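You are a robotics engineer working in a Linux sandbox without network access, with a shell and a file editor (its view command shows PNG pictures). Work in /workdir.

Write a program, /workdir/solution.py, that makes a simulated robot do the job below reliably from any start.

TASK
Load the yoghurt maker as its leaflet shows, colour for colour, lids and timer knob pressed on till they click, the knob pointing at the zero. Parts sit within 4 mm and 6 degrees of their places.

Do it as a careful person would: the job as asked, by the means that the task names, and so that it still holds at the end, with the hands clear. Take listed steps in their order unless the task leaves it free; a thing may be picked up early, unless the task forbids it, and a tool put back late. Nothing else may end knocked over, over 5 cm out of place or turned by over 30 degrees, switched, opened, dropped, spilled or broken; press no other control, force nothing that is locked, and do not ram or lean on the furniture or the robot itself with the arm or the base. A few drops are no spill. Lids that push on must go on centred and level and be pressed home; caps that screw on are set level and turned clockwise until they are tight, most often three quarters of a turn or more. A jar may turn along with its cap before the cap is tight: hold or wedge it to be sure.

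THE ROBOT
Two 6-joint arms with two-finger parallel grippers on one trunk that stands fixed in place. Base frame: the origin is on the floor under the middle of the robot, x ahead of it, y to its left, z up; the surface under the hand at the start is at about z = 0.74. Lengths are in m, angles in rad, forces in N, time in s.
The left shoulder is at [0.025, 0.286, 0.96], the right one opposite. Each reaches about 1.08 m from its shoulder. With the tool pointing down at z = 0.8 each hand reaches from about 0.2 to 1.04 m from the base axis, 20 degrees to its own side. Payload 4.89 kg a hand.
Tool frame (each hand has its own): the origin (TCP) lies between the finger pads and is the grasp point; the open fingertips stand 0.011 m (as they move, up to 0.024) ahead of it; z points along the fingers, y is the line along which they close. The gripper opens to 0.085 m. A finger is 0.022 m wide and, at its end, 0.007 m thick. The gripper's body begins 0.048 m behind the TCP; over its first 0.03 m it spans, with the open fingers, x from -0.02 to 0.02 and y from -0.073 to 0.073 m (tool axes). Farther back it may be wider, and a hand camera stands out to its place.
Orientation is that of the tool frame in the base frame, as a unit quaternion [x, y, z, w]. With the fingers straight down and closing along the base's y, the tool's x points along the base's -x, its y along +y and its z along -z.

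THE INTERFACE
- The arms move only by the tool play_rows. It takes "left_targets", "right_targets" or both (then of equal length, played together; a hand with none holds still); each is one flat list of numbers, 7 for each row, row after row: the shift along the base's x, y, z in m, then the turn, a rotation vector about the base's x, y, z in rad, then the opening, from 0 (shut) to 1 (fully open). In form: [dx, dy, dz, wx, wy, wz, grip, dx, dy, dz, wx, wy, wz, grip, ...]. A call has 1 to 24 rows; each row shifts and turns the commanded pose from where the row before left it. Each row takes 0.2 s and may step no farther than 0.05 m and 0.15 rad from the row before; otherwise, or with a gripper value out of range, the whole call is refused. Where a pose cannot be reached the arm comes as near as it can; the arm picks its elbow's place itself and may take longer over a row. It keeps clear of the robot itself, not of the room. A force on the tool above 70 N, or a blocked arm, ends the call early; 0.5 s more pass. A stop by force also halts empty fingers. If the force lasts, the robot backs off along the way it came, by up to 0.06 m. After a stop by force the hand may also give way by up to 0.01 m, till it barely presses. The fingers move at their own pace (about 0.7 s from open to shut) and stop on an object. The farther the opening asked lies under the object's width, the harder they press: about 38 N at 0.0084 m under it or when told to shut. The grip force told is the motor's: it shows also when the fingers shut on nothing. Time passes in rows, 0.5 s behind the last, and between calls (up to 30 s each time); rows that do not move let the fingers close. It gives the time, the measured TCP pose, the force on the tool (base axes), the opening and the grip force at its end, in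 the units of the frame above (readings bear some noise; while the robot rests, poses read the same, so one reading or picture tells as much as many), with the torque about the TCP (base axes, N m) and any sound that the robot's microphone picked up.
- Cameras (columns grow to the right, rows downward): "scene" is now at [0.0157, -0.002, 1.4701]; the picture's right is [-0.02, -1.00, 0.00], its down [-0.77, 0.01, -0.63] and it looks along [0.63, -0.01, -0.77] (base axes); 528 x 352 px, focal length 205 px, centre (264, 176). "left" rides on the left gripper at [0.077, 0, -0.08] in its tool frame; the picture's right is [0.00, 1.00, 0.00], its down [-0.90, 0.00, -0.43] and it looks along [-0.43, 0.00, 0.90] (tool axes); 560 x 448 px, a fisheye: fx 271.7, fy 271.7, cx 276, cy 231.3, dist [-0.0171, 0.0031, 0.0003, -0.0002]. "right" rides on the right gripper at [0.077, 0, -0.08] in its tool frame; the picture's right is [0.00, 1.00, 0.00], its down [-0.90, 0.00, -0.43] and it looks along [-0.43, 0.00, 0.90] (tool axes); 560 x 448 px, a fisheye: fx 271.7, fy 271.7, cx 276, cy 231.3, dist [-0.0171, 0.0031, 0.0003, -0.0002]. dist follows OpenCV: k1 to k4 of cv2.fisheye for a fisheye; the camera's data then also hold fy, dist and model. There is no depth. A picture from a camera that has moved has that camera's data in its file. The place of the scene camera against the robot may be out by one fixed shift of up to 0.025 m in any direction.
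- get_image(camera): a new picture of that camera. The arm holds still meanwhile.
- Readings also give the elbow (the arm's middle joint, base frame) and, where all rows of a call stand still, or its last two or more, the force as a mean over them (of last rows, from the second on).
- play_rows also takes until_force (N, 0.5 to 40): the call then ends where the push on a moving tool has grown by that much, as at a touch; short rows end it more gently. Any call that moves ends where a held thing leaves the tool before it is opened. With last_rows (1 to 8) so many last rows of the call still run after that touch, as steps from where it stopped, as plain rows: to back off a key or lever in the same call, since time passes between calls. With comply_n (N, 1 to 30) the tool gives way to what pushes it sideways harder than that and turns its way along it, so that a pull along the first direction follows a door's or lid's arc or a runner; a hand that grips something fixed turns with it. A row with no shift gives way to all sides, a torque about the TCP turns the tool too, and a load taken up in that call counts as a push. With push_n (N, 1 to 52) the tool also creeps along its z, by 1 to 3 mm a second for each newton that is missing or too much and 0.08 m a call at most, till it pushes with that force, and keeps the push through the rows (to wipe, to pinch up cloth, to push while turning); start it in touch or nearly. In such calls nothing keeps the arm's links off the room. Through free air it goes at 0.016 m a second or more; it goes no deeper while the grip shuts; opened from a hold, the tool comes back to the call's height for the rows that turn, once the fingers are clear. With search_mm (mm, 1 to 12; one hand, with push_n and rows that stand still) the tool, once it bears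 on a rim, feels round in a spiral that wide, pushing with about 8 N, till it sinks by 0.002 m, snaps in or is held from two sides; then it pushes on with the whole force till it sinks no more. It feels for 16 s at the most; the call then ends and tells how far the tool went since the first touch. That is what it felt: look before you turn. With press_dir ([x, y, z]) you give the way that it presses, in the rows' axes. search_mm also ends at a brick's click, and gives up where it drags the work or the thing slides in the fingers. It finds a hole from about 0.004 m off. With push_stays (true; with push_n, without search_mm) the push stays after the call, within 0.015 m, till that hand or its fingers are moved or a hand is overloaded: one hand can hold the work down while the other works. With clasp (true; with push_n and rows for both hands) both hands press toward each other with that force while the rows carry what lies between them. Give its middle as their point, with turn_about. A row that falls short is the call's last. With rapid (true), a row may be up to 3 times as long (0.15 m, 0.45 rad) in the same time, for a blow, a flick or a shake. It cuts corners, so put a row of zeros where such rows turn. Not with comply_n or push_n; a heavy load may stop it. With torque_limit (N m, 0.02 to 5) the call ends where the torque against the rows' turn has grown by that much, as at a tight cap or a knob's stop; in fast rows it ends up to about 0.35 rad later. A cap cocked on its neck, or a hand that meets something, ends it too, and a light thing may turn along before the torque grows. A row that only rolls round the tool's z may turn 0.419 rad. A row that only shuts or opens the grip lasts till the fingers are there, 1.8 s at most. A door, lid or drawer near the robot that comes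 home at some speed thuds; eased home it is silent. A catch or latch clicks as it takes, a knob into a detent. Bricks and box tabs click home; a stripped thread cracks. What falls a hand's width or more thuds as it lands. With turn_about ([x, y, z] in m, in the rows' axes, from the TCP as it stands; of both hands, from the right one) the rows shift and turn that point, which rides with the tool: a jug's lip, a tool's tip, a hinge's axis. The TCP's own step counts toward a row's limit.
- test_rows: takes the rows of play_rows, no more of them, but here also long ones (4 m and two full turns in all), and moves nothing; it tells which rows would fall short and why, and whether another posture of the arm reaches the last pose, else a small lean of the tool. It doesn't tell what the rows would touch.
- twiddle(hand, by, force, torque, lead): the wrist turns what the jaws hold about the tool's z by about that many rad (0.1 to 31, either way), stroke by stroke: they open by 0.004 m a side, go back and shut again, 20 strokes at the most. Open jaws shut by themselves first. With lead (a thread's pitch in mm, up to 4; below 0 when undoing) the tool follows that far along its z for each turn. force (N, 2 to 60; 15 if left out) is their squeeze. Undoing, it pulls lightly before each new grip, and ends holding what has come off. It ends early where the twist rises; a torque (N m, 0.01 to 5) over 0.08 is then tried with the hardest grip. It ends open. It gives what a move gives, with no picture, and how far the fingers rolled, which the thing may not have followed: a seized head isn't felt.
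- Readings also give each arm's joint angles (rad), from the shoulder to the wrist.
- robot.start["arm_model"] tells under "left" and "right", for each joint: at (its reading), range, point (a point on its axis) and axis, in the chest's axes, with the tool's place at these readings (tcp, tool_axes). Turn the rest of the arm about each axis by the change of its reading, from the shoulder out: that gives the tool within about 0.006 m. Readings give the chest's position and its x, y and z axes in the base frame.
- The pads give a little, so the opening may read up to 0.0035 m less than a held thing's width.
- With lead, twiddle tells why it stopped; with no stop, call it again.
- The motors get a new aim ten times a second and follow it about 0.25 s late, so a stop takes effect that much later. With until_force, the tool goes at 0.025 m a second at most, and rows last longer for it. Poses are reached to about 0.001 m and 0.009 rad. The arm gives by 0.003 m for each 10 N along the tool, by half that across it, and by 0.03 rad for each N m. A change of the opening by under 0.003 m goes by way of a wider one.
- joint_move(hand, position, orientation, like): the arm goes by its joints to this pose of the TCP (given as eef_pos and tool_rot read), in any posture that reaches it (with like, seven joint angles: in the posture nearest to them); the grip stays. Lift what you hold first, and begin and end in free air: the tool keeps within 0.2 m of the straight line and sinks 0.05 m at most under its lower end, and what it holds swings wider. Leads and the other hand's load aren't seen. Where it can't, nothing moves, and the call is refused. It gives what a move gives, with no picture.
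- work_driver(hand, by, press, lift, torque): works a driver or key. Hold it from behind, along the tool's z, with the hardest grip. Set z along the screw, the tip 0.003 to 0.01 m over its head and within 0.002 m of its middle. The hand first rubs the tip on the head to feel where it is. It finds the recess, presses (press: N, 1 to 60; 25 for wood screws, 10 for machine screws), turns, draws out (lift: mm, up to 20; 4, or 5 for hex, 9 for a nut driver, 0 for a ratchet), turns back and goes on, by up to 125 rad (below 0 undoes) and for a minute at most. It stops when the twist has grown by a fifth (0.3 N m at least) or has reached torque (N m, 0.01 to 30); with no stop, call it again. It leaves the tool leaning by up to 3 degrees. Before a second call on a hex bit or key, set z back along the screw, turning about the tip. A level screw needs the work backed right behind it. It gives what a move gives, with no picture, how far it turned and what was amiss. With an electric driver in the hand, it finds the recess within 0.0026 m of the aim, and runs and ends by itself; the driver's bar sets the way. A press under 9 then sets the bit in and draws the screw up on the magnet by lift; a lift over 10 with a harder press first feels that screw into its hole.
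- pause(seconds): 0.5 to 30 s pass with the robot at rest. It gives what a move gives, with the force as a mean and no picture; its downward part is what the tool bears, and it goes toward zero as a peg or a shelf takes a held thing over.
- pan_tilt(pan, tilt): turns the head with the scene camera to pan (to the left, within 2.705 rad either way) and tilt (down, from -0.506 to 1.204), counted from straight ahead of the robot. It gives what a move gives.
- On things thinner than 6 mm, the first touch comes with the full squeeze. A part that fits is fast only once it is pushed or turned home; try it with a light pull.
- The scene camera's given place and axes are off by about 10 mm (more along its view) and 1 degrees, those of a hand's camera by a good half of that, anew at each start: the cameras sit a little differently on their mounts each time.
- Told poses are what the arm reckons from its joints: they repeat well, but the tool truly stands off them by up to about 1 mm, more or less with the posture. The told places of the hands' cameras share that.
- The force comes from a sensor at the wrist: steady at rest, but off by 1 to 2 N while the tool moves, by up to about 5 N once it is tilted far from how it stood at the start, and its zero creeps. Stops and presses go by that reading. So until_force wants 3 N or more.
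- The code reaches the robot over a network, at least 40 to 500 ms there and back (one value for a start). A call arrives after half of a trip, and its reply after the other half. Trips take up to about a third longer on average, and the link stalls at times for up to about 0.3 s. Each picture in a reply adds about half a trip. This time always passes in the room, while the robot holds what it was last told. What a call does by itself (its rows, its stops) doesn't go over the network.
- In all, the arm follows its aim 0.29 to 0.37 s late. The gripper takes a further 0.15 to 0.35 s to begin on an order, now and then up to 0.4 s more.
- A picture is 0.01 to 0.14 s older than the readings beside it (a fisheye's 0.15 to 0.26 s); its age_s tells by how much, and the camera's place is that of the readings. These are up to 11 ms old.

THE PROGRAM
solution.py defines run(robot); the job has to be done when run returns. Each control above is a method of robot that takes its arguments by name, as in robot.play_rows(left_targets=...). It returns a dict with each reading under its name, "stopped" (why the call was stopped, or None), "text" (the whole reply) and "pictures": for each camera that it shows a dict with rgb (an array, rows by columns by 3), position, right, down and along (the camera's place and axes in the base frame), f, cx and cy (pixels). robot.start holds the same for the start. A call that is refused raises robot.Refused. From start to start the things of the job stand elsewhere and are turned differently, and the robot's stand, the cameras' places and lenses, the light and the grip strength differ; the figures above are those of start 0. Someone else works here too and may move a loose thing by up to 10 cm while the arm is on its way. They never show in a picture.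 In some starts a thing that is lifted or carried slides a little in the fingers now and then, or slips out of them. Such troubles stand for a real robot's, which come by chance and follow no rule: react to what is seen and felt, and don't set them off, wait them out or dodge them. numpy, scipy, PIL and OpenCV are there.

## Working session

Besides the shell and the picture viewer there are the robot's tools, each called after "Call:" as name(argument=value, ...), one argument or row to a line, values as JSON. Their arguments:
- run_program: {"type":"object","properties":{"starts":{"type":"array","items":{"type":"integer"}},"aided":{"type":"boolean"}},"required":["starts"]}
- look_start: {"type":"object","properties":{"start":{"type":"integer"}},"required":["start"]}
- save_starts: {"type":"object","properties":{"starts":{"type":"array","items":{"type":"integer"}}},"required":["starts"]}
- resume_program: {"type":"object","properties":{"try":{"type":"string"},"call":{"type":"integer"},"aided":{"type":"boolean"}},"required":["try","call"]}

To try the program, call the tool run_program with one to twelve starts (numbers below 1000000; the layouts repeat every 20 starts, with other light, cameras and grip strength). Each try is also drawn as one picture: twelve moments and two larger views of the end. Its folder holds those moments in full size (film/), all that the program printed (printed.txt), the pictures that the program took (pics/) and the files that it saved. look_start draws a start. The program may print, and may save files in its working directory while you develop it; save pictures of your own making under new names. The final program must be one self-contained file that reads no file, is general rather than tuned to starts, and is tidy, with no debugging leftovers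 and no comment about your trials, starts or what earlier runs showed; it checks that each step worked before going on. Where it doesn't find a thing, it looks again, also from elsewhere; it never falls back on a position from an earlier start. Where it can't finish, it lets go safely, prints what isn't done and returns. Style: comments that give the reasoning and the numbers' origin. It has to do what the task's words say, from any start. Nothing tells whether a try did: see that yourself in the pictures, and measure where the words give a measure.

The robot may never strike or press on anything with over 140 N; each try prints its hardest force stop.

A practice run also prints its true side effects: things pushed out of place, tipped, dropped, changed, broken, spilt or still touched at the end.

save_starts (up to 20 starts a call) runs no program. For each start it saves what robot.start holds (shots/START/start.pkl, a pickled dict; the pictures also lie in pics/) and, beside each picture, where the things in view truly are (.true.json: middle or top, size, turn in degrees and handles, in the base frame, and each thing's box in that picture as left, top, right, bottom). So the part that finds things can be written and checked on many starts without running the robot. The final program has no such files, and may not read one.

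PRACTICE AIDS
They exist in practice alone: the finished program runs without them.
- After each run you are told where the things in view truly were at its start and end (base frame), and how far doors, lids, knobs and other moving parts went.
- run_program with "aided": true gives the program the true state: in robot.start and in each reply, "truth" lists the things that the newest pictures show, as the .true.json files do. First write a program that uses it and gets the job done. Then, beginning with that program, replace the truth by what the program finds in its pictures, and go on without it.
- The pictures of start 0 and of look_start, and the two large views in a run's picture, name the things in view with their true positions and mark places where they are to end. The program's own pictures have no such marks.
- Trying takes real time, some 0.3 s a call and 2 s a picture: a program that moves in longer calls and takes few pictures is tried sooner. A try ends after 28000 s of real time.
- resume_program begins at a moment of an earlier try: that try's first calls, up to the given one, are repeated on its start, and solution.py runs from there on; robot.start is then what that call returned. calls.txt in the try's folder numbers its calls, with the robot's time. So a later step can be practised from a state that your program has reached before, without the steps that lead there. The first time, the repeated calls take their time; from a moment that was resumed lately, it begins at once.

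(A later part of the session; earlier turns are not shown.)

```bash
cd /workdir; sed -n 1,420p sol.py
```

```text
"""Load the yoghurt maker as its leaflet shows: six pots, their lids, the timer knob and the hood.

There is no depth camera, but every part has a known shape and stands on a known level, so things are found by
laying their outlines over the edges in the pictures. The maker, whose six wells make a good target, first serves
to calibrate the hand cameras. The hands then survey the table. Each part is looked at again just before it is
gripped, and once more in the fingers, together with the maker, just before it goes in. Whenever a check fails,
the robot puts down what it holds, surveys the table anew, stands up what has fallen and tries the step again.

Lengths are in m, angles in rad and forces in N, in the robot's base frame unless said otherwise.
"""
from dataclasses import dataclass, replace
from itertools import product

import cv2
import numpy as np
from scipy.ndimage import map_coordinates, maximum_filter, maximum_filter1d
from scipy.optimize import least_squares, linear_sum_assignment
from scipy.spatial.transform import Rotation

TABLE = 0.74  # height of the table top, from the robot's description
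UP = np.array([0.0, 0.0, 1.0])


class Trouble(Exception):
    """A step did not go as planned."""


def wrap(angle):
    return (angle + np.pi) % (2 * np.pi) - np.pi


def spin(yaw):
    c, s = np.cos(yaw), np.sin(yaw)
    return np.array([[c, -s, 0.0], [s, c, 0.0], [0.0, 0.0, 1.0]])


def around(yaw, span, step):
    """Angles up to span degrees to either side of yaw, step degrees apart."""
    return yaw + np.radians(np.arange(-span, span + step / 2, step))


def unit(vectors):
    return vectors / (np.linalg.norm(vectors, axis=-1, keepdims=True) + 1e-12)


def apart(a, b):
    """The level distance between two points."""
    return np.hypot(a[0] - b[0], a[1] - b[1])


# ---------------------------------------------------------------------------------------------------- the parts

# A foot's edge shows only on the camera's side (NEAR); a rounded top edge is sharp only on the other (FAR).
ALWAYS, NEAR, FAR = 0, 1, -1


def ring(radius, z, side=ALWAYS, x=0.0, y=0.0, count=48):
    """A level circle, as rows of point, outward normal and the side from which it shows."""
    return np.array([[x + radius * np.cos(a), y + radius * np.sin(a), z, np.cos(a), np.sin(a), 0, side]
                     for a in np.linspace(0, 2 * np.pi, count, endpoint=False)])


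def frame(half_x, half_y, z, side=ALWAYS, y=0.0, step=0.005):
    """A level rectangle, in the same form."""
    xs, ys = (np.linspace(-half, half, round(2 * half / step) + 2)[1:-1] for half in (half_x, half_y))
    return np.array([[t, y + k * half_y, z, 0, k, 0, side] for k in (-1, 1) for t in xs]
                    + [[k * half_x, y + t, z, k, 0, 0, side] for k in (-1, 1) for t in ys])


def contour(*profile):
    """A round body's contour, as rows of point and direction, from pairs of radius and height over its middle."""
    rows = [(0, k * radius, z, 0, 0, 1) for radius, z in profile[1:-1] for k in (-1, 1)]
    for (radius, z), k in ((profile[0], 1), (profile[-1], -1)):
        rows += [(k * radius * np.cos(a), radius * np.sin(a), z, -k * np.sin(a), np.cos(a), 0)
                 for a in around(0, 60, 30)]
    return np.array(rows)


def slope(x, y, half_width):
    """Blocks that follow, in steps of 0.04, a leaflet that leans back from its foot at x, y by half its height."""
    return [(x, y + 0.5 + rise / 2, half_width, 0.5, 0, rise + 0.04) for rise in np.arange(0, 0.25, 0.04)]


@dataclass(frozen=True, eq=False)
class Kind:
    """A sort of thing, in its own frame, whose origin is the middle of its foot."""
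    name: str
    outline: np.ndarray  # the edges that show from above when it stands upright
    blocks: list  # rounded boxes that enclose it: x, y, half length, half width, corner radius, top
    width: float = 0.0  # between the pads
    tips: float = 0.0  # height of the fingertips over its foot when it is held
    slack: float = 0.0  # tilt from which it still drops back on its foot, going by its width and height
    tints: dict = None  # its colours, as View.tints gives them
    contour: np.ndarray = None  # what shows of it when it lies any way round

    @property
    def height(self):
        return max(block[-1] for block in self.blocks)

    @property
    def thickness(self):
        return min(self.width, self.height)


# Sizes and colours are measured on the parts. The maker's origin lies under the middle of its tray; seen from its
# console, x points to the right and y to the back. The wells run from left to right, the back row first.
WELLS = [(0.072 * column, 0.036 * row) for row in (1, -1) for column in (-1, 0, 1)]
SHAFT = (0.056, -0.114)  # the timer's
TRAY, CONSOLE, WELL_FLOOR = 0.042, 0.030, 0.020  # heights over the table

MAKER = Kind('yoghurt maker',
             np.vstack([ring(0.026, TRAY, x=x, y=y, count=36) for x, y in WELLS]
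                       + [frame(0.1116, 0.0756, TRAY), frame(0.1212, 0.025, 0.0286, y=-0.1143)]),
             [(0, -0.027, 0.122, 0.113, 0, CONSOLE), (0, 0, 0.112, 0.076, 0, TRAY)])
# A pot is held by its upper half, so that the fingertips stay above the tray when it stands in its well.
POT = Kind('pot', ring(0.020, 0.0625), [(0, 0, 0, 0, 0.025, 0.066)], width=0.050, tips=0.032, slack=0.3,
           tints={'pink': (0.30, 0.07), 'brown': (0.28, -0.11), 'white': (0.02, -0.04)},
           contour=contour((0.022, -0.029), *((0.0228, z) for z in (-0.022, -0.011, 0, 0.012)),
                           *((0.020, z) for z in (0.024, 0.027, 0.030))))
LID = Kind('lid', np.vstack([ring(0.0257, 0.0136, FAR), ring(0.0254, 0.0001, NEAR)]),
           [(0, 0, 0, 0, 0.026, 0.014)], width=0.052, tips=0.003, slack=1.15,
           tints={'red': (0.87, 0.04), 'brown': (0.23, -0.02), 'blue': (-0.29, 0.46)},
           contour=contour(*((0.0256, z) for z in (-0.007, 0, 0.007))))
# The knob's x runs along its red pointer.
KNOB = Kind('knob', np.vstack([ring(0.0154, 0.0172), ring(0.0158, 0.0005, NEAR)]),
            [(0, 0, 0, 0, 0.016, 0.018)], width=0.032, tips=0.003, slack=0.8, tints={'': (-0.05, 0.08)},
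            contour=contour(*((0.0156, z) for z in (-0.009, 0, 0.008))))
# The hood is clear, so it is known mainly by its handle, a bar along its x, by which it is also held.
HOOD = Kind('hood',
            np.vstack([frame(0.0243, 0.0075, 0.0987, step=0.002), frame(0.1156, 0.0796, 0.077, FAR, step=0.008)]),
            [(0, 0, 0.116, 0.08, 0, 0.08), (0, 0, 0.025, 0.008, 0, 0.1)], width=0.016, tips=0.084, slack=0.1,
            tints={'': (0, 0)}, contour=contour(*((0.009, z) for z in np.linspace(-0.025, 0.025, 7))))
# The leaflet is known by its foot, whose middle is its origin, and by the lower part of its sides.
LEAFLET = Kind('leaflet',
               np.array([[x, 0, 0, 0, -1, 0, ALWAYS] for x in np.linspace(-0.2, 0.2, 14)]
                        + [[k * 0.21, z / 2, z, k, 0, 0, ALWAYS] for k in (-1, 1) for z in np.linspace(0.01, 0.08, 8)]),
               slope(0, -0.005, 0.215))
# In the maker's frame, the table to the right of the parts belongs to another job, which has a leaflet of its own.
BACKDROP = Kind('other job', np.zeros((0, 7)), [(1.0, 0, 0.45, 0.5, 0, 0.06), *slope(0.8, 0.315, 0.4)])


@dataclass(frozen=True, eq=False)
class Thing:
    """An upright thing with its foot at a place."""
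    kind: Kind
    at: np.ndarray
    yaw: float = 0.0
    colour: str = ''

    def __str__(self):
        return f'{self.colour} {self.kind.name}'.strip()

    def point(self, x, y, z):
        return self.at + spin(self.yaw) @ [x, y, z]

    def local(self, point):
        return (point - self.at) @ spin(self.yaw)

    def on_table(self):
        return replace(self, at=np.array([*self.at[:2], TABLE]))

    def edges(self):
        turn = spin(self.yaw).T
        return self.at + self.kind.outline[:, :3] @ turn, self.kind.outline[:, 3:6] @ turn

    def blocks(self):
        return [(*self.point(x, y, 0)[:2], self.yaw, half_x, half_y, radius, self.at[2] + top)
                for x, y, half_x, half_y, radius, top in self.kind.blocks]

    def shell(self):
        """Points round the thing's foot and top."""
        x, y, half_x, half_y, radius, top = self.kind.blocks[0]
        rims = [ring(radius, z, count=16) if radius else frame(half_x, half_y, z, step=0.012) for z in (0, top)]
        return self.point(x, y, 0) + np.vstack(rims)[:, :3] @ spin(self.yaw).T


@dataclass(frozen=True, eq=False)
class Fallen:
    """A part that does not stand upright on the table. The hood's middle and axis are those of its handle."""
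    part: Thing
    middle: np.ndarray
    axis: np.ndarray

    def bulk(self):
        """An upright thing that takes up the part's room."""
        kind = self.part.kind
        if kind is HOOD:
            return Thing(HOOD, self.middle, np.arctan2(self.axis[1], self.axis[0])).on_table()
        radius = np.hypot(kind.width, kind.height) / 2
        ball = replace(kind, blocks=[(0, 0, 0, 0, radius, 2 * radius)])
        return replace(self.part, kind=ball, at=self.middle - radius * UP)


def distances(points, things):
    """How far each point is beside, and how far above, each block of the things."""
    x, y, yaw, half_x, half_y, radius, top = np.array([b for t in things for b in t.blocks()]).T
    dx, dy = points[:, :1] - x, points[:, 1:2] - y
    u = np.abs(dx * np.cos(yaw) + dy * np.sin(yaw)) - half_x
    v = np.abs(dy * np.cos(yaw) - dx * np.sin(yaw)) - half_y
    beside = np.hypot(np.maximum(u, 0), np.maximum(v, 0)) + np.minimum(np.maximum(u, v), 0) - radius
    return beside, points[:, 2:3] - top


# ------------------------------------------------------------------------------------------------------- seeing

def at_pixels(image, pixels):
    column, row = np.moveaxis(np.rint(pixels).astype(int), -1, 0)
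    return image[np.clip(row, 0, image.shape[0] - 1), np.clip(column, 0, image.shape[1] - 1)]


class View:
    """A picture with its camera's geometry, corrected for the camera's seat on its mount and its colour cast."""

    def __init__(self, picture, mount=np.zeros(6), cast=np.zeros(2)):
        self.cast = cast
        self.rgb = cv2.GaussianBlur(picture['rgb'].astype(np.float32) / 255, (0, 0), 0.7)  # against the grain
        self.lab = cv2.cvtColor(self.rgb, cv2.COLOR_RGB2Lab)
        self.told_at = np.array(picture['position'], float)
        self.told_axes = Rotation.from_matrix(np.array([picture[k] for k in ('right', 'down', 'along')]).T)
        self.focal = np.array([picture['f'], picture.get('fy', picture['f'])])
        self.centre = np.array([picture['cx'], picture['cy']])
        self.fisheye = picture.get('dist')
        # The usable pixels: the picture's border and the rim of a fisheye's disc would pass for edges.
        rows, columns = self.rgb.shape[:2]
        v, u = np.mgrid[:rows, :columns]
        self.clear = np.pad(np.ones((rows - 8, columns - 8), np.uint8), 4)
        if self.fisheye is not None:
            self.clear[np.hypot(u - columns / 2, v - rows / 2) > columns / 2 - 10] = 0
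        self.remount(mount)

    def remount(self, mount):
        """Move the camera from its told place by a shift and a rotation vector in its own axes."""
        self.at = self.told_at + self.told_axes.apply(mount[:3])
        self.axes = (self.told_axes * Rotation.from_rotvec(mount[3:])).as_matrix()

    def project(self, points):
        q = (points - self.at) @ self.axes
        if self.fisheye is None:
            return q[..., :2] / np.maximum(q[..., 2:], 1e-3) * self.focal + self.centre
        off = np.hypot(q[..., 0], q[..., 1]) + 1e-12
        angle = np.arctan2(off, q[..., 2])
        # OpenCV's fisheye model, kept from folding back beyond the lens's field.
        bent = angle * np.polyval([*self.fisheye[::-1], 1], np.minimum(angle, 1.5) ** 2)
        return q[..., :2] * (bent / off)[..., None] * self.focal + self.centre

    def cover(self, points):
        """Rule out the part of the picture that a body with these corners hides."""
        hull = cv2.convexHull(self.project(points).astype(np.int32))
        cv2.fillConvexPoly(self.clear, hull, 0)
        cv2.polylines(self.clear, [hull], True, 0, 7)

    def shows(self, points, others=()):
        """Which points lie in the usable picture and are not hidden by the other things."""
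        u, v = np.moveaxis(self.project(points), -1, 0)
        shown = map_coordinates(self.clear, [v, u], order=0) > 0
        if others:
            sight = (self.at - points) / (self.at[2] - points[:, 2:])
            for rise in (0.004, 0.012, 0.022, 0.033, 0.046, 0.06):  # along the line of sight, up to a pot's height
                shown &= (np.maximum(*distances(points + rise * sight, others)) > 0.002).all(1)
        return shown

    def sample(self, image, pixels):
        return np.stack([map_coordinates(image[..., c], [pixels[..., 1], pixels[..., 0]], order=1)
                         for c in range(3)], -1)

    def tints(self, rgb):
        """The logarithms of red and of blue over green, which do not change with the brightness."""
        return np.log((rgb[..., ::2] + 0.01) / (rgb[..., 1:2] + 0.01)) - self.cast

    def likeness(self, part, pixels):
        """1 for the part's own colour, falling to 0 at about the distance between two pots' colours."""
        tints = self.tints(at_pixels(self.rgb, pixels))
        return np.maximum(1 - np.linalg.norm(tints - part.kind.tints[part.colour], axis=-1) / 0.25, 0)

    def contour_scores(self, part, middles, axes, blur, soft):
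        """For many poses of the part: how well edges run along its contour, with its colour inside."""
        dy, dx = np.gradient(cv2.GaussianBlur(self.lab, (0, 0), blur), axis=(0, 1))
        field = self.clear * ((dx + 1j * dy) ** 2).sum(-1) / ((dx * dx + dy * dy).sum(-1) + soft ** 2)
        sight = self.at - middles
        side = unit(np.cross(axes, sight))
        front = np.cross(side, axes) * np.sign((sight * axes).sum(1, keepdims=True))
        frames = np.stack([front, side, axes], 1)
        points = middles[:, None] + part.kind.contour[:, :3] @ frames
        pixels = self.project(points)
        along = (self.project(points + 1e-4 * part.kind.contour[:, 3:] @ frames) - pixels) @ [1, 1j]
        length = np.abs(along) + 1e-9
        edges = -(at_pixels(field, pixels) * along.conj() ** 2 / length).real.sum(1) / length.sum(1)
        inside = 0.65 * pixels + 0.35 * pixels.mean(1, keepdims=True)
        return edges * np.sqrt(self.likeness(part, inside).mean(1))

    def edge_map(self, grid):
        """The edges of the picture laid on a level grid, and where the grid shows.

        An edge's direction is given as a doubled angle, so that it does not matter which side is darker. Its
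        strength levels off from 2 Lab units a cell, just above the grain, so that white on white counts too.
        """
        pixels = self.project(grid).astype(np.float32)
        lab = cv2.GaussianBlur(cv2.remap(self.lab, pixels, None, cv2.INTER_LINEAR), (0, 0), 0.8)
        shown = cv2.erode(cv2.remap(self.clear, pixels, None, cv2.INTER_NEAREST), np.ones((3, 3)))
        dy, dx = np.gradient(lab, axis=(0, 1))
        weight = shown / ((dx * dx + dy * dy).sum(-1) + 2.0 ** 2)
        return np.dstack([(dx * dx - dy * dy).sum(-1) * weight, 2 * (dx * dy).sum(-1) * weight, shown])

    def find_edges(self, points, normals, reach):
        """The steepest change of colour within reach pixels across an outline: place, direction and weight."""
        pixels = self.project(points)
        along = self.project(points + 1e-4 * np.cross(normals, UP)) - pixels
        along /= np.linalg.norm(along, axis=1, keepdims=True)
        across = along[:, ::-1] * [1, -1]
        steps = np.arange(-reach - 0.75, reach + 0.76, 0.25)
        line = pixels[:, None] + across[:, None] * steps[:, None]
        profile = np.mean([self.sample(self.lab, line + k * along[:, None]) for k in (-1, 0, 1)], 0)
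        # Hue counts for more than lightness, as shadows change only the latter.
        slope = np.linalg.norm((profile[:, 4:] - profile[:, :-4]) * [1, 1.5, 1.5], axis=-1)
        steepest = slope.argmax(1)
        inner = np.clip(steepest, 1, slope.shape[1] - 2)
        before, peak, after = (slope[np.arange(len(steepest)), inner + k] for k in (-1, 0, 1))
        offset = steps[2:-2][inner] + 0.125 * (before - after) / (before - 2 * peak + after - 1e-9)
        weight = np.where(steepest == inner, np.minimum(peak / 4, 1), 0)
        return pixels + across * np.clip(offset, -reach, reach)[:, None], across, weight


def search(views, kind, middle, span, yaws=(0.0,), cell=0.002, least=0.4):
    """Places within span of middle where the kind's outline matches, best first, with scores up to 1.

    The pictures are laid on the level of each of the outline's edges; only what truly lies there adds up.
    """
    outline = kind.outline
    half, spread = int(np.hypot(*outline[:, :2].T).max() / cell) + 2, int(span / cell)
    ticks = np.arange(-half - spread, half + spread + 1) * cell
    plane = np.dstack([*np.meshgrid(ticks, ticks), np.zeros((len(ticks),) * 2)]) + middle
    scores = np.zeros((len(yaws), 2 * spread + 1, 2 * spread + 1))
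    for z in set(outline[:, 2]):
        total = sum(view.edge_map(plane + z * UP) for view in views)
        edges = (total[..., :2] / np.maximum(total[..., 2:], min(2, len(views)))).astype(np.float32)
        level = outline[outline[:, 2] == z]
        for score, yaw in zip(scores, yaws):
            column, row = (np.rint(level[:, :3] @ spin(yaw).T / cell).astype(int) + half).T[:2]
            twice = 2 * (np.arctan2(level[:, 4], level[:, 3]) + yaw)
            pattern = np.zeros((2 * half + 1, 2 * half + 1, 2), np.float32)
            np.add.at(pattern, (row, column), np.stack([np.cos(twice), np.sin(twice)], 1))
            score += cv2.matchTemplate(edges, pattern, cv2.TM_CCORR) / len(outline)
    top = scores.max(0)
    peaks = np.argwhere((top == maximum_filter(top, half)) & (top > least))
    found = [(top[r, c], Thing(kind, plane[r + half, c + half], yaws[scores[:, r, c].argmax()])) for r, c in peaks]
    return sorted(found, key=lambda item: -item[0])


def best_maker(matches):
    if not matches:
        raise Trouble('the maker is not in sight')
    return max(matches, key=lambda match: match[0])[1]


def sightings(view, maker, span, turn):
    """Matches for the maker, best first, in a picture whose camera may be 25 mm nearer or farther than told."""
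    matches = [match for rise in np.linspace(-0.024, 0.024, 7)
               for match in search([view], MAKER, maker.at + rise * UP, span, around(maker.yaw, turn, 2))]
    return sorted(matches, key=lambda match: -match[0])


def nearest_first(views, thing):
    return sorted(views, key=lambda view: np.linalg.norm(view.at - thing.at))


class Trace:
    """The edges that one picture shows near a thing's outline."""

    def __init__(self, view, thing, reach, others=()):
        points, normals = thing.edges()
        sight = view.at - points
        distance = np.linalg.norm(sight, axis=1)
        right_side = thing.kind.outline[:, 6] * ((sight * normals).sum(1) / distance - 0.02) >= 0
        self.view, self.shown = view, right_side & view.shows(points, others)
        # Closer than 0.18 a pixel is finer than the outlines are true, so the tolerances grow with the picture.
        self.zoom = max(1, 0.18 / np.median(distance))
        self.pixels, self.across, self.weight = view.find_edges(
            points[self.shown], normals[self.shown], reach * self.zoom)

    def misses(self, thing):
        pixels = self.view.project(thing.edges()[0][self.shown])
        return ((pixels - self.pixels) * self.across).sum(1) * self.weight / self.zoom

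    def hits(self, thing):
        return self.weight[np.abs(self.misses(thing)) < 0.8 * self.weight].sum()


def agreement(traces, thing):
    """The share of the shown outline that lies within a pixel of an edge. A mere sliver proves little."""
    shown = sum(trace.shown.sum() for trace in traces)
    return sum(trace.hits(thing) for trace in traces) / max(shown, 0.2 * len(thing.kind.outline))


def fit(views, thing, free='xy', others=()):
    """The thing, moved along the free axes (r turns it) till its outline lies on the edges, and the agreement."""
    basis = np.eye(4)[['xyzr'.index(c) for c in free]] * [1e-3, 1e-3, 1e-3, 1e-2]

    def moved(change):
        step = change @ basis
        return replace(thing, at=thing.at + step[:3], yaw=thing.yaw + step[3])

    change = np.zeros(len(free))
    for reach in (3.5, 2.5, 2):  # pixels: the first round spans a cell of the search, the later ones shed strays
        traces = [Trace(view, moved(change), reach, others) for view in views]
        change = least_squares(lambda c: np.concatenate([t.misses(moved(c)) for t in traces] + [0.1 * c]),
                               change, loss='soft_l1', f_scale=0.3).x
    return moved(change), agreement(traces, moved(change))


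def locate(view, thing, span, drops=(0.0,)):
    """The thing as the picture shows it, within span of its place and lower by one of the drops."""
    yaws = around(thing.yaw, 6, 1.5) if thing.kind is HOOD else (thing.yaw,)
    free = 'xy' + 'z' * (len(drops) > 1) + 'r' * (len(yaws) > 1)
    fits = [fit([view], replace(rough, colour=thing.colour), free) for drop in drops
            for _, rough in search([view], thing.kind, thing.at - drop * UP, span, yaws, 0.001, 0.1)[:2]]
    return max(fits, key=lambda item: item[1], default=(thing, 0.0))


def calibrate(views, maker):
    """The camera's true seat on the hand, and the maker's place, from several pictures of the maker.
```

```bash
cd /workdir; sed -n 420,860p sol.py
```

```text
    """The camera's true seat on the hand, and the maker's place, from several pictures of the maker.

    A hand camera sits about 5 mm and half a degree off its told place, but a pot has only 1 mm of play in its well.
    The error turns with the hand and the maker does not, so pictures from a hand turned many ways tell them apart.
    """
    traces = []
    for view in views:
        for _, rough in sightings(view, maker, 0.05, 4)[:1]:
            traces.append(Trace(view, fit([view], rough, 'xyzr')[0], 2.5))
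    if len(traces) < 4:
        raise Trouble('the maker shows in too few pictures')

    def apply(state):
        """The state holds the camera's shift and turn, then the maker's, in mm and mrad."""
        for view in views:
            view.remount(state[:6] * 1e-3)
        return replace(maker, at=maker.at + [*state[6:8] * 1e-3, 0], yaw=maker.yaw + state[8] * 1e-3)

    def errors(state):
        placed = apply(state)
        return np.concatenate([trace.misses(placed) for trace in traces] + [0.05 * state[:6]])

    state = np.zeros(9)
    for _ in range(3):
        state = least_squares(errors, state, loss='soft_l1', f_scale=0.3).x
        placed = apply(state)
        traces = [Trace(trace.view, placed, 2) for trace in traces]
    if agreement(traces, placed) < 0.5:
        raise Trouble('the pictures of the maker disagree')
    return state[:6] * 1e-3, placed


def tint(views, points, others=()):
    """A surface's colour, taken from its darker half, as glare washes out the other."""
    samples = [(view, at_pixels(view.rgb, view.project(points[view.shows(points, others)]))) for view in views]
    tints = np.vstack([view.tints(rgb) for view, rgb in samples])
    brightness = np.vstack([rgb for _, rgb in samples]).sum(1)
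    return np.median(tints[brightness <= np.median(brightness)], 0) if len(tints) else np.zeros(2)


def over_views(views, points, rate):
    """The mean of rate(view, chosen) over the views that show each point from above; fewer than three count less."""
    total, count = np.zeros((2, len(points)))
    for view in views:
        chosen = view.shows(points) & (apart(points.T, view.at) < 0.2)
        if chosen.any():
            total[chosen] += rate(view, chosen)
            count += chosen
    return total / np.maximum(count, 3)


def find_fallen(views, part, points, solids):
    """The part, lying any way round with its middle near one of the points, and its score.

    Poses are drawn at random where the colour fits. Round by round the best are kept and shaken, less each time,
    while the pictures' blur is taken back.
    """
    def free(middles):
        gaps = [np.maximum(*distances(middles, [solid])).min(1) for solid in solids]
        return np.min(gaps, 0) > part.kind.thickness / 2 - 0.005

    random, points = np.random.default_rng(0), points[free(points)]
    likeness = over_views(views, points, lambda view, chosen: view.likeness(part, view.project(points[chosen])))
    middles = np.repeat(points[np.argsort(-likeness)[:3000]], 30, 0)
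    axes = unit(random.normal(size=middles.shape))
    for spread, blur, soft in ((0.001, 2, 1), (0.004, 1.5, 1.5), (0.0025, 1, 2),
                               (0.0015, 0.5, 3), (0.001, 0.3, 4), (0.0005, 0.3, 4)):
        middles = middles + spread * random.normal(size=middles.shape)
        axes = unit(axes + spread / 0.025 * random.normal(size=axes.shape)) * random.choice([-1, 1], (len(axes), 1))
        scores = free(middles) * over_views(views, middles, lambda view, chosen: view.contour_scores(
            part, middles[chosen], axes[chosen], blur, soft))
        fittest = np.repeat(np.argsort(-scores)[:300], 30)
        middles, axes = middles[fittest], axes[fittest]
    # Only a pot's contour tells its top from its foot. The others are taken to lie with their tops rather up.
    return Fallen(part, middles[0], axes[0] * (1 if part.kind is POT else np.sign(axes[0, 2]))), scores.max()


def red_bar(view, knob):
    """The direction of the red pointer on the knob's face, and how much redder than the face it is."""
    face = np.mgrid[-0.014:0.014:113j, -0.014:0.014:113j, :1].reshape(3, -1).T
    face = face[np.linalg.norm(face, axis=1) < 0.014]
    rgb = view.sample(view.rgb, view.project(knob.at + 0.0185 * UP + face))
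    red = (rgb[:, 0] - rgb[:, 1]) / (rgb.sum(1) + 0.05)
    red -= np.median(red)
    strength = np.percentile(red, 98)
    weight = np.clip(red / max(strength, 1e-6) - 0.5, 0, 0.3) + 1e-9
    # The bar's long axis gives the line, whatever the error in the knob's place; its side gives the sense.
    axis = np.linalg.eigh(np.cov(face.T, aweights=weight))[1][:, -1]
    axis *= np.sign(weight @ face @ axis)
    return np.arctan2(axis[1], axis[0]), strength


def overturned(views, thing, others):
    """Whether a lid shows its hollow, or the knob its bare underside."""
    if thing.kind not in (LID, KNOB):
        return False
    rim, middle = (thing.at + ring(share * thing.kind.width / 2, thing.kind.height)[:, :3] for share in (0.77, 0.27))
    views = [view for view in nearest_first(views, thing) if view.shows(rim, others).all()][:3]
    if not views:
        return False
    if thing.kind is KNOB:
        return max(red_bar(view, thing)[1] for view in views) < 0.05  # a pointer is 0.06 or more redder
    shades = [np.divide(*(np.median(at_pixels(view.rgb, view.project(points)).sum(1)) for points in (rim, middle)))
              for view in views]
    return np.median(shades) < 0.93  # a flat top is evenly lit; a hollow is a sixth darker by its wall


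# ------------------------------------------------------------------------------------------------------- moving

OPEN = 0.085  # the gripper's full opening
HOVER = 0.89  # height of the TCP at which the fingertips, up to 0.024 below it, clear the tallest part
CLEAR = 0.022  # room kept under what is carried, which may slide down in the fingers
ROLL, ROLL_STOP = 2.98, 3.03  # the last joint's planned and utmost turn; by the arm's model it ends at 3.05
STILL = np.zeros(6)  # a row that neither shifts nor turns


@dataclass(frozen=True, eq=False)
class Pose:
    """A pose of the hand. The fingers always close along a level line; lean tips them forward about it."""
    at: np.ndarray
    yaw: float
    lean: float = 0.0

    @property
    def axes(self):
        c, s = np.cos(self.lean), np.sin(self.lean)
        return spin(self.yaw) @ np.array([[-c, 0, s], [0, 1, 0], [-s, 0, -c]])

    def raised(self, by):
        return replace(self, at=self.at + by * UP)

    def at_height(self, z):
        return self.raised(z - self.at[2])


def glide(start, goal, stride, turn=0.12):
    """Poses from start to goal, no more than stride and turn apart."""
    swing = abs(goal.yaw - start.yaw) + abs(goal.lean - start.lean)
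    count = int(max(np.linalg.norm(goal.at - start.at) / stride, swing / turn)) + 1
    return [Pose(start.at + t * (goal.at - start.at), start.yaw + t * (goal.yaw - start.yaw),
                 start.lean + t * (goal.lean - start.lean)) for t in np.arange(1, count + 1) / count]


def fingertip(gap):
    """How far the tips stand ahead of the TCP: they swing on links, from 0.011 when open to 0.024 when shut."""
    return np.sqrt(0.0575 ** 2 - (gap / 2 - 0.0057) ** 2) - 0.033


def finger(gap, side):
    """Points on one finger in the tool frame: 18 on its pad, then those on its links and its half of the body."""
    tip, inner = fingertip(gap), gap / 2
    sections = [(0.011, inner, tip), (0.011, inner + 0.007, tip), (0.011, inner + 0.014, tip - 0.008),
                (0.011, inner + 0.014, tip - 0.022), (0.011, inner, tip - 0.038),
                (0.014, inner + 0.018, tip - 0.038), (0.014, inner + 0.031, tip - 0.054),
                (0.02, inner + 0.033, -0.05), (0.02, inner, -0.05), (0.02, 0.073, -0.075)]
    return np.array([(k * x, side * y, z) for x, y, z in sections for k in (-1, 0, 1)])


# The gripper's housing with the camera and its bracket, as spheres in the tool frame: x, y, z and radius.
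HOUSING = np.array([(0, 0, z, 0.042) for z in (-0.11, -0.15, -0.19)]
                   + [(0.082, 0, -0.098, 0.024), (0.055, 0, -0.11, 0.02), (-0.04, 0, -0.1, 0.028)])
# From the arm's model: TCP to wrist, the wrist's own link, the forearm's offset to the side, upper arm and forearm.
HAND, WRIST_LINK, OFFSET, SPAN = 0.242, 0.1, 0.134, 0.817
CAMERA_AHEAD, CAMERA_ABOVE = 0.077, 0.08  # the hand camera's place from the TCP


def holding_pose(thing, yaw, lean=0.0):
    """The hand's pose with the pads on the thing's sides."""
    # A leaning fingertip, 0.022 wide, dips with one corner, and its pad's middle stays 0.007 behind it.
    ahead = spin(yaw)[:, 0]
    tips = thing.at + (thing.kind.tips + 0.011 * abs(np.sin(lean))) * UP + 0.007 * np.sin(lean) * ahead
    return Pose(tips - fingertip(thing.kind.width) * Pose(tips, yaw, lean).axes[:, 2], yaw, lean)


class Arm:
    """One arm with its gripper and camera."""

    def __init__(self, robot, side):
        self.robot, self.side, self.reply = robot, side, robot.start
        self.sign = 1 if side == 'left' else -1
        self.base = np.add(robot.start['chest position'], robot.start['arm_model'][side]['point'][0])
        self.rest = Pose(np.array([0.38, 0.5 * self.sign, 1.1]), 0.0)  # clear of the other arm and the head's view
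        self.gap = OPEN  # the opening last asked for
        self.mount, self.cast = np.zeros(6), np.zeros(2)  # the camera's calibration
        self.load = None  # what the fingers hold, placed from the TCP
        self.clicked = False
        self.aim = self.pose.at  # the commanded place, from which the rows count

    def reading(self, name):
        return self.reply[f'{self.side}_{name}']

    @property
    def pose(self):
        _, y, z = Rotation.from_quat(self.reading('tool_rot')).as_matrix().T
        yaw = np.arctan2(-y[0], y[1])
        lean = np.arctan2(z @ spin(yaw)[:, 0], -z[2])
        return self.unwound(Pose(np.array(self.reading('eef_pos')), yaw, lean))

    def heading(self, pose):
        """The direction of the upright plane in which the arm bends."""
        x, y, _ = pose.at - HAND * pose.axes[:, 2] - self.base
        return np.arctan2(y, x) + self.sign * np.arcsin(min(1, OFFSET / np.hypot(x, y)))

    def unwound(self, pose):
        """The pose with its yaw counted from the arm's heading, so that no turn crosses the last joint's stop."""
        heading = self.heading(pose)
        return replace(pose, yaw=heading + wrap(pose.yaw - heading))

    def within_roll(self, pose, limit=ROLL):
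        for _ in range(4):  # a leaning hand changes the heading a little as it turns
            heading = self.heading(pose)
            pose = replace(pose, yaw=heading + np.clip(pose.yaw - heading, -limit, limit))
        return pose

    def posture(self, pose):
        """Reach to spare, roll to spare, and the wrist and the forearm's end as spheres."""
        heading, z = self.heading(pose), pose.axes[:, 2]
        out, side, _ = spin(heading).T
        link = np.cross(z, side)
        link /= np.linalg.norm(link)
        wrist = pose.at - HAND * z
        bend = wrist - WRIST_LINK * link
        span = np.hypot((bend - self.base) @ out, bend[2] - self.base[2])
        forearm = bend + self.sign * OFFSET * side
        centres = [wrist, bend, bend - 0.025 * link, (bend + forearm) / 2,
                   *(forearm + share * (self.base - forearm) for share in (0, 0.1, 0.2, 0.3))]
        # The hand leans out of the arm's plane by at most 35 degrees towards the forearm and 62 away from it.
        # Farther on, the wrist nears a posture in which a small step of the hand swings the joints widely.
        fold = self.sign * z @ side
        reach = min(SPAN - span, span - 0.2, 0.2 * (0.58 - fold), 0.2 * (0.88 + fold))
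        return reach, ROLL - abs(wrap(pose.yaw - heading)), np.c_[centres, [0.048] * len(centres)]

    def body(self, pose, gap, load=None):
        """All that moves with the hand, as spheres."""
        fingers = np.vstack([finger(gap, 1), finger(gap, -1)]) @ pose.axes.T + pose.at
        points = np.vstack([fingers, load.shell()]) if load else fingers
        return np.vstack([np.c_[points, np.zeros(len(points))], self.posture(pose)[2],
                          np.c_[HOUSING[:, :3] @ pose.axes.T + pose.at, HOUSING[:, 3]]])

    def headroom(self, pose):
        """How far the hand may sink before its housing or wrist comes within 12 mm of the table."""
        z, radius = self.body(pose, OPEN)[:, 2:].T
        return (z - radius)[radius > 0].min() - TABLE - 0.012

    def hold(self, thing):
        pose = self.pose
        self.load = replace(thing, at=(thing.at - pose.at) @ spin(pose.yaw), yaw=thing.yaw - pose.yaw)

    def carried(self, pose=None):
        """The load, if any, as it stands with the hand at the pose."""
        pose = pose or self.pose
        return self.load and replace(self.load, at=pose.at + spin(pose.yaw) @ self.load.at,
                                     yaw=pose.yaw + self.load.yaw)

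    def delivering(self, target, yaw, lean):
        """The hand's pose that brings the load to the target's place."""
        return Pose(target.at - spin(yaw) @ self.load.at, yaw, lean)

    def rows(self, poses):
        """The shifts and turns that lead through the poses."""
        places = [self.aim, *(pose.at for pose in poses)]
        now = Rotation.from_quat(self.reading('tool_rot')).as_matrix()
        axes = Rotation.from_matrix([now, *(pose.axes for pose in poses)])
        return np.c_[np.diff(places, axis=0), (axes[1:] * axes[:-1].inv()).as_rotvec()]

    def send(self, control, rows, **options):
        flat = [float(value) for row in rows for value in (*row, self.gap / OPEN)]
        try:
            return control(**{f'{self.side}_targets': flat}, **options)
        except self.robot.Refused as refusal:
            raise Trouble(f'a move of the {self.side} hand was refused: {refusal}') from refusal

    def passes(self, way):
        """Whether the robot finds the way, thinned out to one call's 24 rows, in reach and clear of its body."""
        rows = self.rows(way[::-(len(way) // 24 + 1)][::-1])
        return 'every row is in reach' in self.send(self.robot.test_rows, rows)['text']

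    def play(self, rows, **options):
        """Play one call's rows and tell why it was stopped, if it was."""
        self.reply = self.send(self.robot.play_rows, rows, **options)
        self.clicked |= 'snap' in self.reply['text']
        # Poses are reached to 1 mm. Within that the summed rows tell the aim better than the reading does;
        # beyond it, or after a stop, the aim has changed.
        self.aim = self.aim + np.sum(rows, 0)[:3]
        stopped, error = self.reply['stopped'], self.pose.at - self.aim
        self.aim += error * (1 if stopped or np.linalg.norm(error) > 0.0016 else 0.2)
        if np.linalg.norm(error) > 0.015 and not stopped and 'push_n' not in options:
            raise Trouble(f'the {self.side} hand fell short')
        return stopped

    def follow(self, way, stride=0.04, **options):
        """Go through the poses in straight lines and tell why the hand was stopped, if it was."""
        corners = [self.pose, *map(self.unwound, way)]
        rows = []
        for row in self.rows([pose for a, b in zip(corners, corners[1:]) for pose in glide(a, b, stride)]):
            parts = int(np.linalg.norm(row[3:]) / 0.149) + 1  # a row may turn 0.15 at most
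            rows += [row / parts] * parts
        rows.append(STILL)  # lets the arm catch up with its aim
        for first in range(0, len(rows), 24):
            if self.play(rows[first:first + 24], **options):
                return self.reply['stopped']
        return None

    def move(self, *way, **options):
        """Follow a way on which nothing should stop the hand."""
        stopped = self.follow(way, **options)
        if stopped:
            raise Trouble(f'the {self.side} hand was stopped: {stopped}')

    def grip(self, gap):
        self.gap = float(np.clip(gap, 0, OPEN))
        self.play([STILL])

    def lifted_way(self, corners, things):
        """The way through the corners, raised over each thing that it passes within 13 mm of."""
        way = [corners[0]] + [self.within_roll(p) for a, b in zip(corners, corners[1:]) for p in glide(a, b, 0.02)]
        floor = TABLE + CLEAR - self.load.at[2] if self.load else HOVER
        heights = []
        for pose in way:
            body = self.body(pose, self.reading('finger_gap'), self.carried(pose))
            beside, above = (d - body[:, 3:] for d in distances(body, things))
            heights.append(max(floor, pose.at[2] + np.max(CLEAR - above[beside < 0.013], initial=-1)))
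        heights = maximum_filter1d(heights, 3)  # up a step early and down a step late, as the arm cuts corners
        if not self.load:
            heights = np.maximum(heights, [pose.at[2] for pose in way])
        return [pose.at_height(z) for pose, z in zip(way, heights)]

    def travel(self, goal, things, over_table=None):
        """Go to the goal clear of the things. A load takes the lowest way, so that it cannot fall far."""
        start, goal = self.pose, self.unwound(goal)
        middle, line = (start.at + goal.at) / 2, goal.at - start.at
        # Besides the straight way there is one by a hub near the shoulder, where the hand has reach to turn.
        hub = self.base + (middle - self.base) * min(1, 0.6 / apart(middle, self.base))
        hub[2], lean = middle[2], np.clip(0, *sorted([start.lean, goal.lean]))
        vias = [(), (Pose(hub, start.yaw, lean), Pose(hub, goal.yaw, lean))]
        if self.load:  # lanes to either side may lead round a tall thing instead of over it
            aside = np.cross(line, UP) / (np.hypot(*line[:2]) + 1e-9)
            lanes = [(start.at + a * line + offset * aside, start.at + b * line + offset * aside)
                     for offset in (-0.12, -0.08, -0.04, 0.04, 0.08, 0.12) for a, b in ((0, 0.6), (0.2, 0.8), (0.4, 1))]
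            vias += [(replace(start, at=a), replace(goal, at=b)) for a, b in lanes if over_table(a) and over_table(b)]
        ways = [self.lifted_way([start, *via, goal], things) + [goal] for via in vias]
        spare = min(0.001, self.posture(start)[0] - 0.002)  # a hand at the end of its reach may still leave it
        lowest = min(pose.at[2] for way in ways for pose in way)
        # Each step costs its height, and 0.015 on top, so that of two low ways the shorter wins.
        for way in sorted(ways, key=lambda poses: sum(pose.at[2] - lowest + 0.015 for pose in poses)):
            if all(self.posture(pose)[0] > spare for pose in way) and self.passes(way):
                return self.move(*way, stride=0.03 if self.load else 0.045)
        raise Trouble(f'the {self.side} hand has no clear way')

    def look(self):
        """A new picture from the hand, with its own fingers ruled out."""
        view = View(self.robot.get_image(camera=self.side)['pictures'][self.side], self.mount, self.cast)
        pose, gap = self.pose, self.reading('finger_gap')
        for side in (1, -1):
            corners = finger(gap, side)
            view.cover(corners[:18] @ pose.axes.T + pose.at)
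            view.cover(np.vstack([corners[12:], [0.02, 0, -0.07]]) @ pose.axes.T + pose.at)
        return view


# ------------------------------------------------------------------------------------------------------ the job

# The leaflet's steps, as the parts' places in the maker's frame. From left to right each row gets a pink, a brown
# and a white pot, then a red, a brown and a blue lid, which overlaps its pot by 0.01; the back row comes first.
# Then the knob, pointing at the zero on its left, and last the hood, whose rim sinks round the tray.
STEPS = [Thing(kind, np.array([*well, z]), colour=colour)
         for row in (WELLS[:3], WELLS[3:])
         for kind, z in ((POT, WELL_FLOOR), (LID, WELL_FLOOR + 0.056))
         for well, colour in zip(row, ('pink', 'brown', 'white') if kind is POT else ('red', 'brown', 'blue'))]
STEPS += [Thing(KNOB, np.array([*SHAFT, CONSOLE]), np.pi), Thing(HOOD, np.array([0, 0, WELL_FLOOR]))]
KNOB_TOLERANCE = np.radians(6)  # the task's
ATTEMPTS = 5  # at each step

# Places over the table, out from the maker to each hand's side, from which the camera sees every part from several
# directions. The second set is used when the first leaves a part missing.
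VIEWPOINTS = [((0.06, -0.04), (0.24, -0.05), (0.22, 0.12), (0.04, 0.12)),
              ((0.15, 0.2), (0.32, 0.15), (0.34, 0.0), (0.15, -0.13))]
ENTRY = {POT: 0.022, LID: 0.011, KNOB: 0.012, HOOD: 0.07}  # how far each part overlaps what it goes into or onto
YAWS = np.radians(np.arange(-180, 180, 5))
LEANS = np.radians([0, 10, -10, 18, -18, -26, -34, -42, -48, -54])  # leaning, the hand reaches up to 0.14 farther
TIGHT, ROOMY = 0.008, 0.014  # the opening beyond a part's width: to let go between the pots, and to take hold
# Touches, above the 3 N that the force sensor needs: an unexpected one, the table under a part, and a part's seat.
BUMP, LANDING, SEATING = 6, 4, 5


class Job:
    """What is known of the table, and the steps that change it."""

    def __init__(self, robot):
        self.robot = robot
        self.arms = Arm(robot, 'left'), Arm(robot, 'right')
        self.active = None  # the one arm that is over the table
        self.maker = self.backdrop = self.leaflet = None
        self.bounds = None  # of the area where the parts were found, which is thus known to be table
        self.origin = None  # where the held part was picked up, and with what yaw
        self.loose, self.fallen, self.done, self.faults = [], [], [], []

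    def place_of(self, step):
        return replace(step, at=self.maker.point(*step.at), yaw=self.maker.yaw + step.yaw)

    def things(self, *but):
        """Everything on the table, the maker and the backdrop first."""
        return [self.maker, self.backdrop, *filter(None, [self.leaflet]), *map(self.place_of, self.done),
                *(thing for thing in self.loose if thing not in but),
                *(fallen.bulk() for fallen in self.fallen if fallen not in but)]

    def over_table(self, point):
        low, high = self.bounds
        return np.all(np.abs(self.backdrop.local(point)[:2] - (low + high) / 2) < (high - low) / 2 - 0.025)

    def use(self, arm):
        """Send the other arm to rest, so that the two never meet."""
        if self.active not in (None, arm):
            self.active.travel(self.active.rest, self.things())
        self.active = arm

    # Finding things

    def look_from(self, arm, x, y, height, turn=0.0):
        """A picture from this place in the maker's frame, or from as near to it as the arm comes."""
        self.use(arm)
        yaw = self.maker.yaw + turn
        pose = Pose(self.maker.point(x, y, height - CAMERA_ABOVE) + CAMERA_AHEAD * spin(yaw)[:, 0], yaw)
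        while arm.posture(pose)[0] < 0.015 and apart(pose.at, arm.base) > 0.5:
            pose = replace(pose, at=pose.at + 0.01 * (arm.base - pose.at) * [1, 1, 0])
        arm.travel(arm.within_roll(arm.unwound(pose), 2.8), self.things())
        return arm.look()

    def begin(self):
        """Take the hands out of the head's view and find the maker, turning the head if need be."""
        views = [View(picture) for picture in self.robot.start['pictures'].values()]
        for arm in self.arms:
            arm.move(arm.pose.at_height(arm.rest.at[2]), arm.rest)
        for pan in (0.0, 0.4, -0.4):
            self.robot.pan_tilt(pan=pan, tilt=0.885)  # down at the middle of the hands' reach
            views.append(View(self.robot.get_image(camera='scene')['pictures']['scene']))
            try:
                return self.measure_maker(views)
            except Trouble as trouble:
                print(f'Looking again: {trouble}.')
                self.use(None)
```

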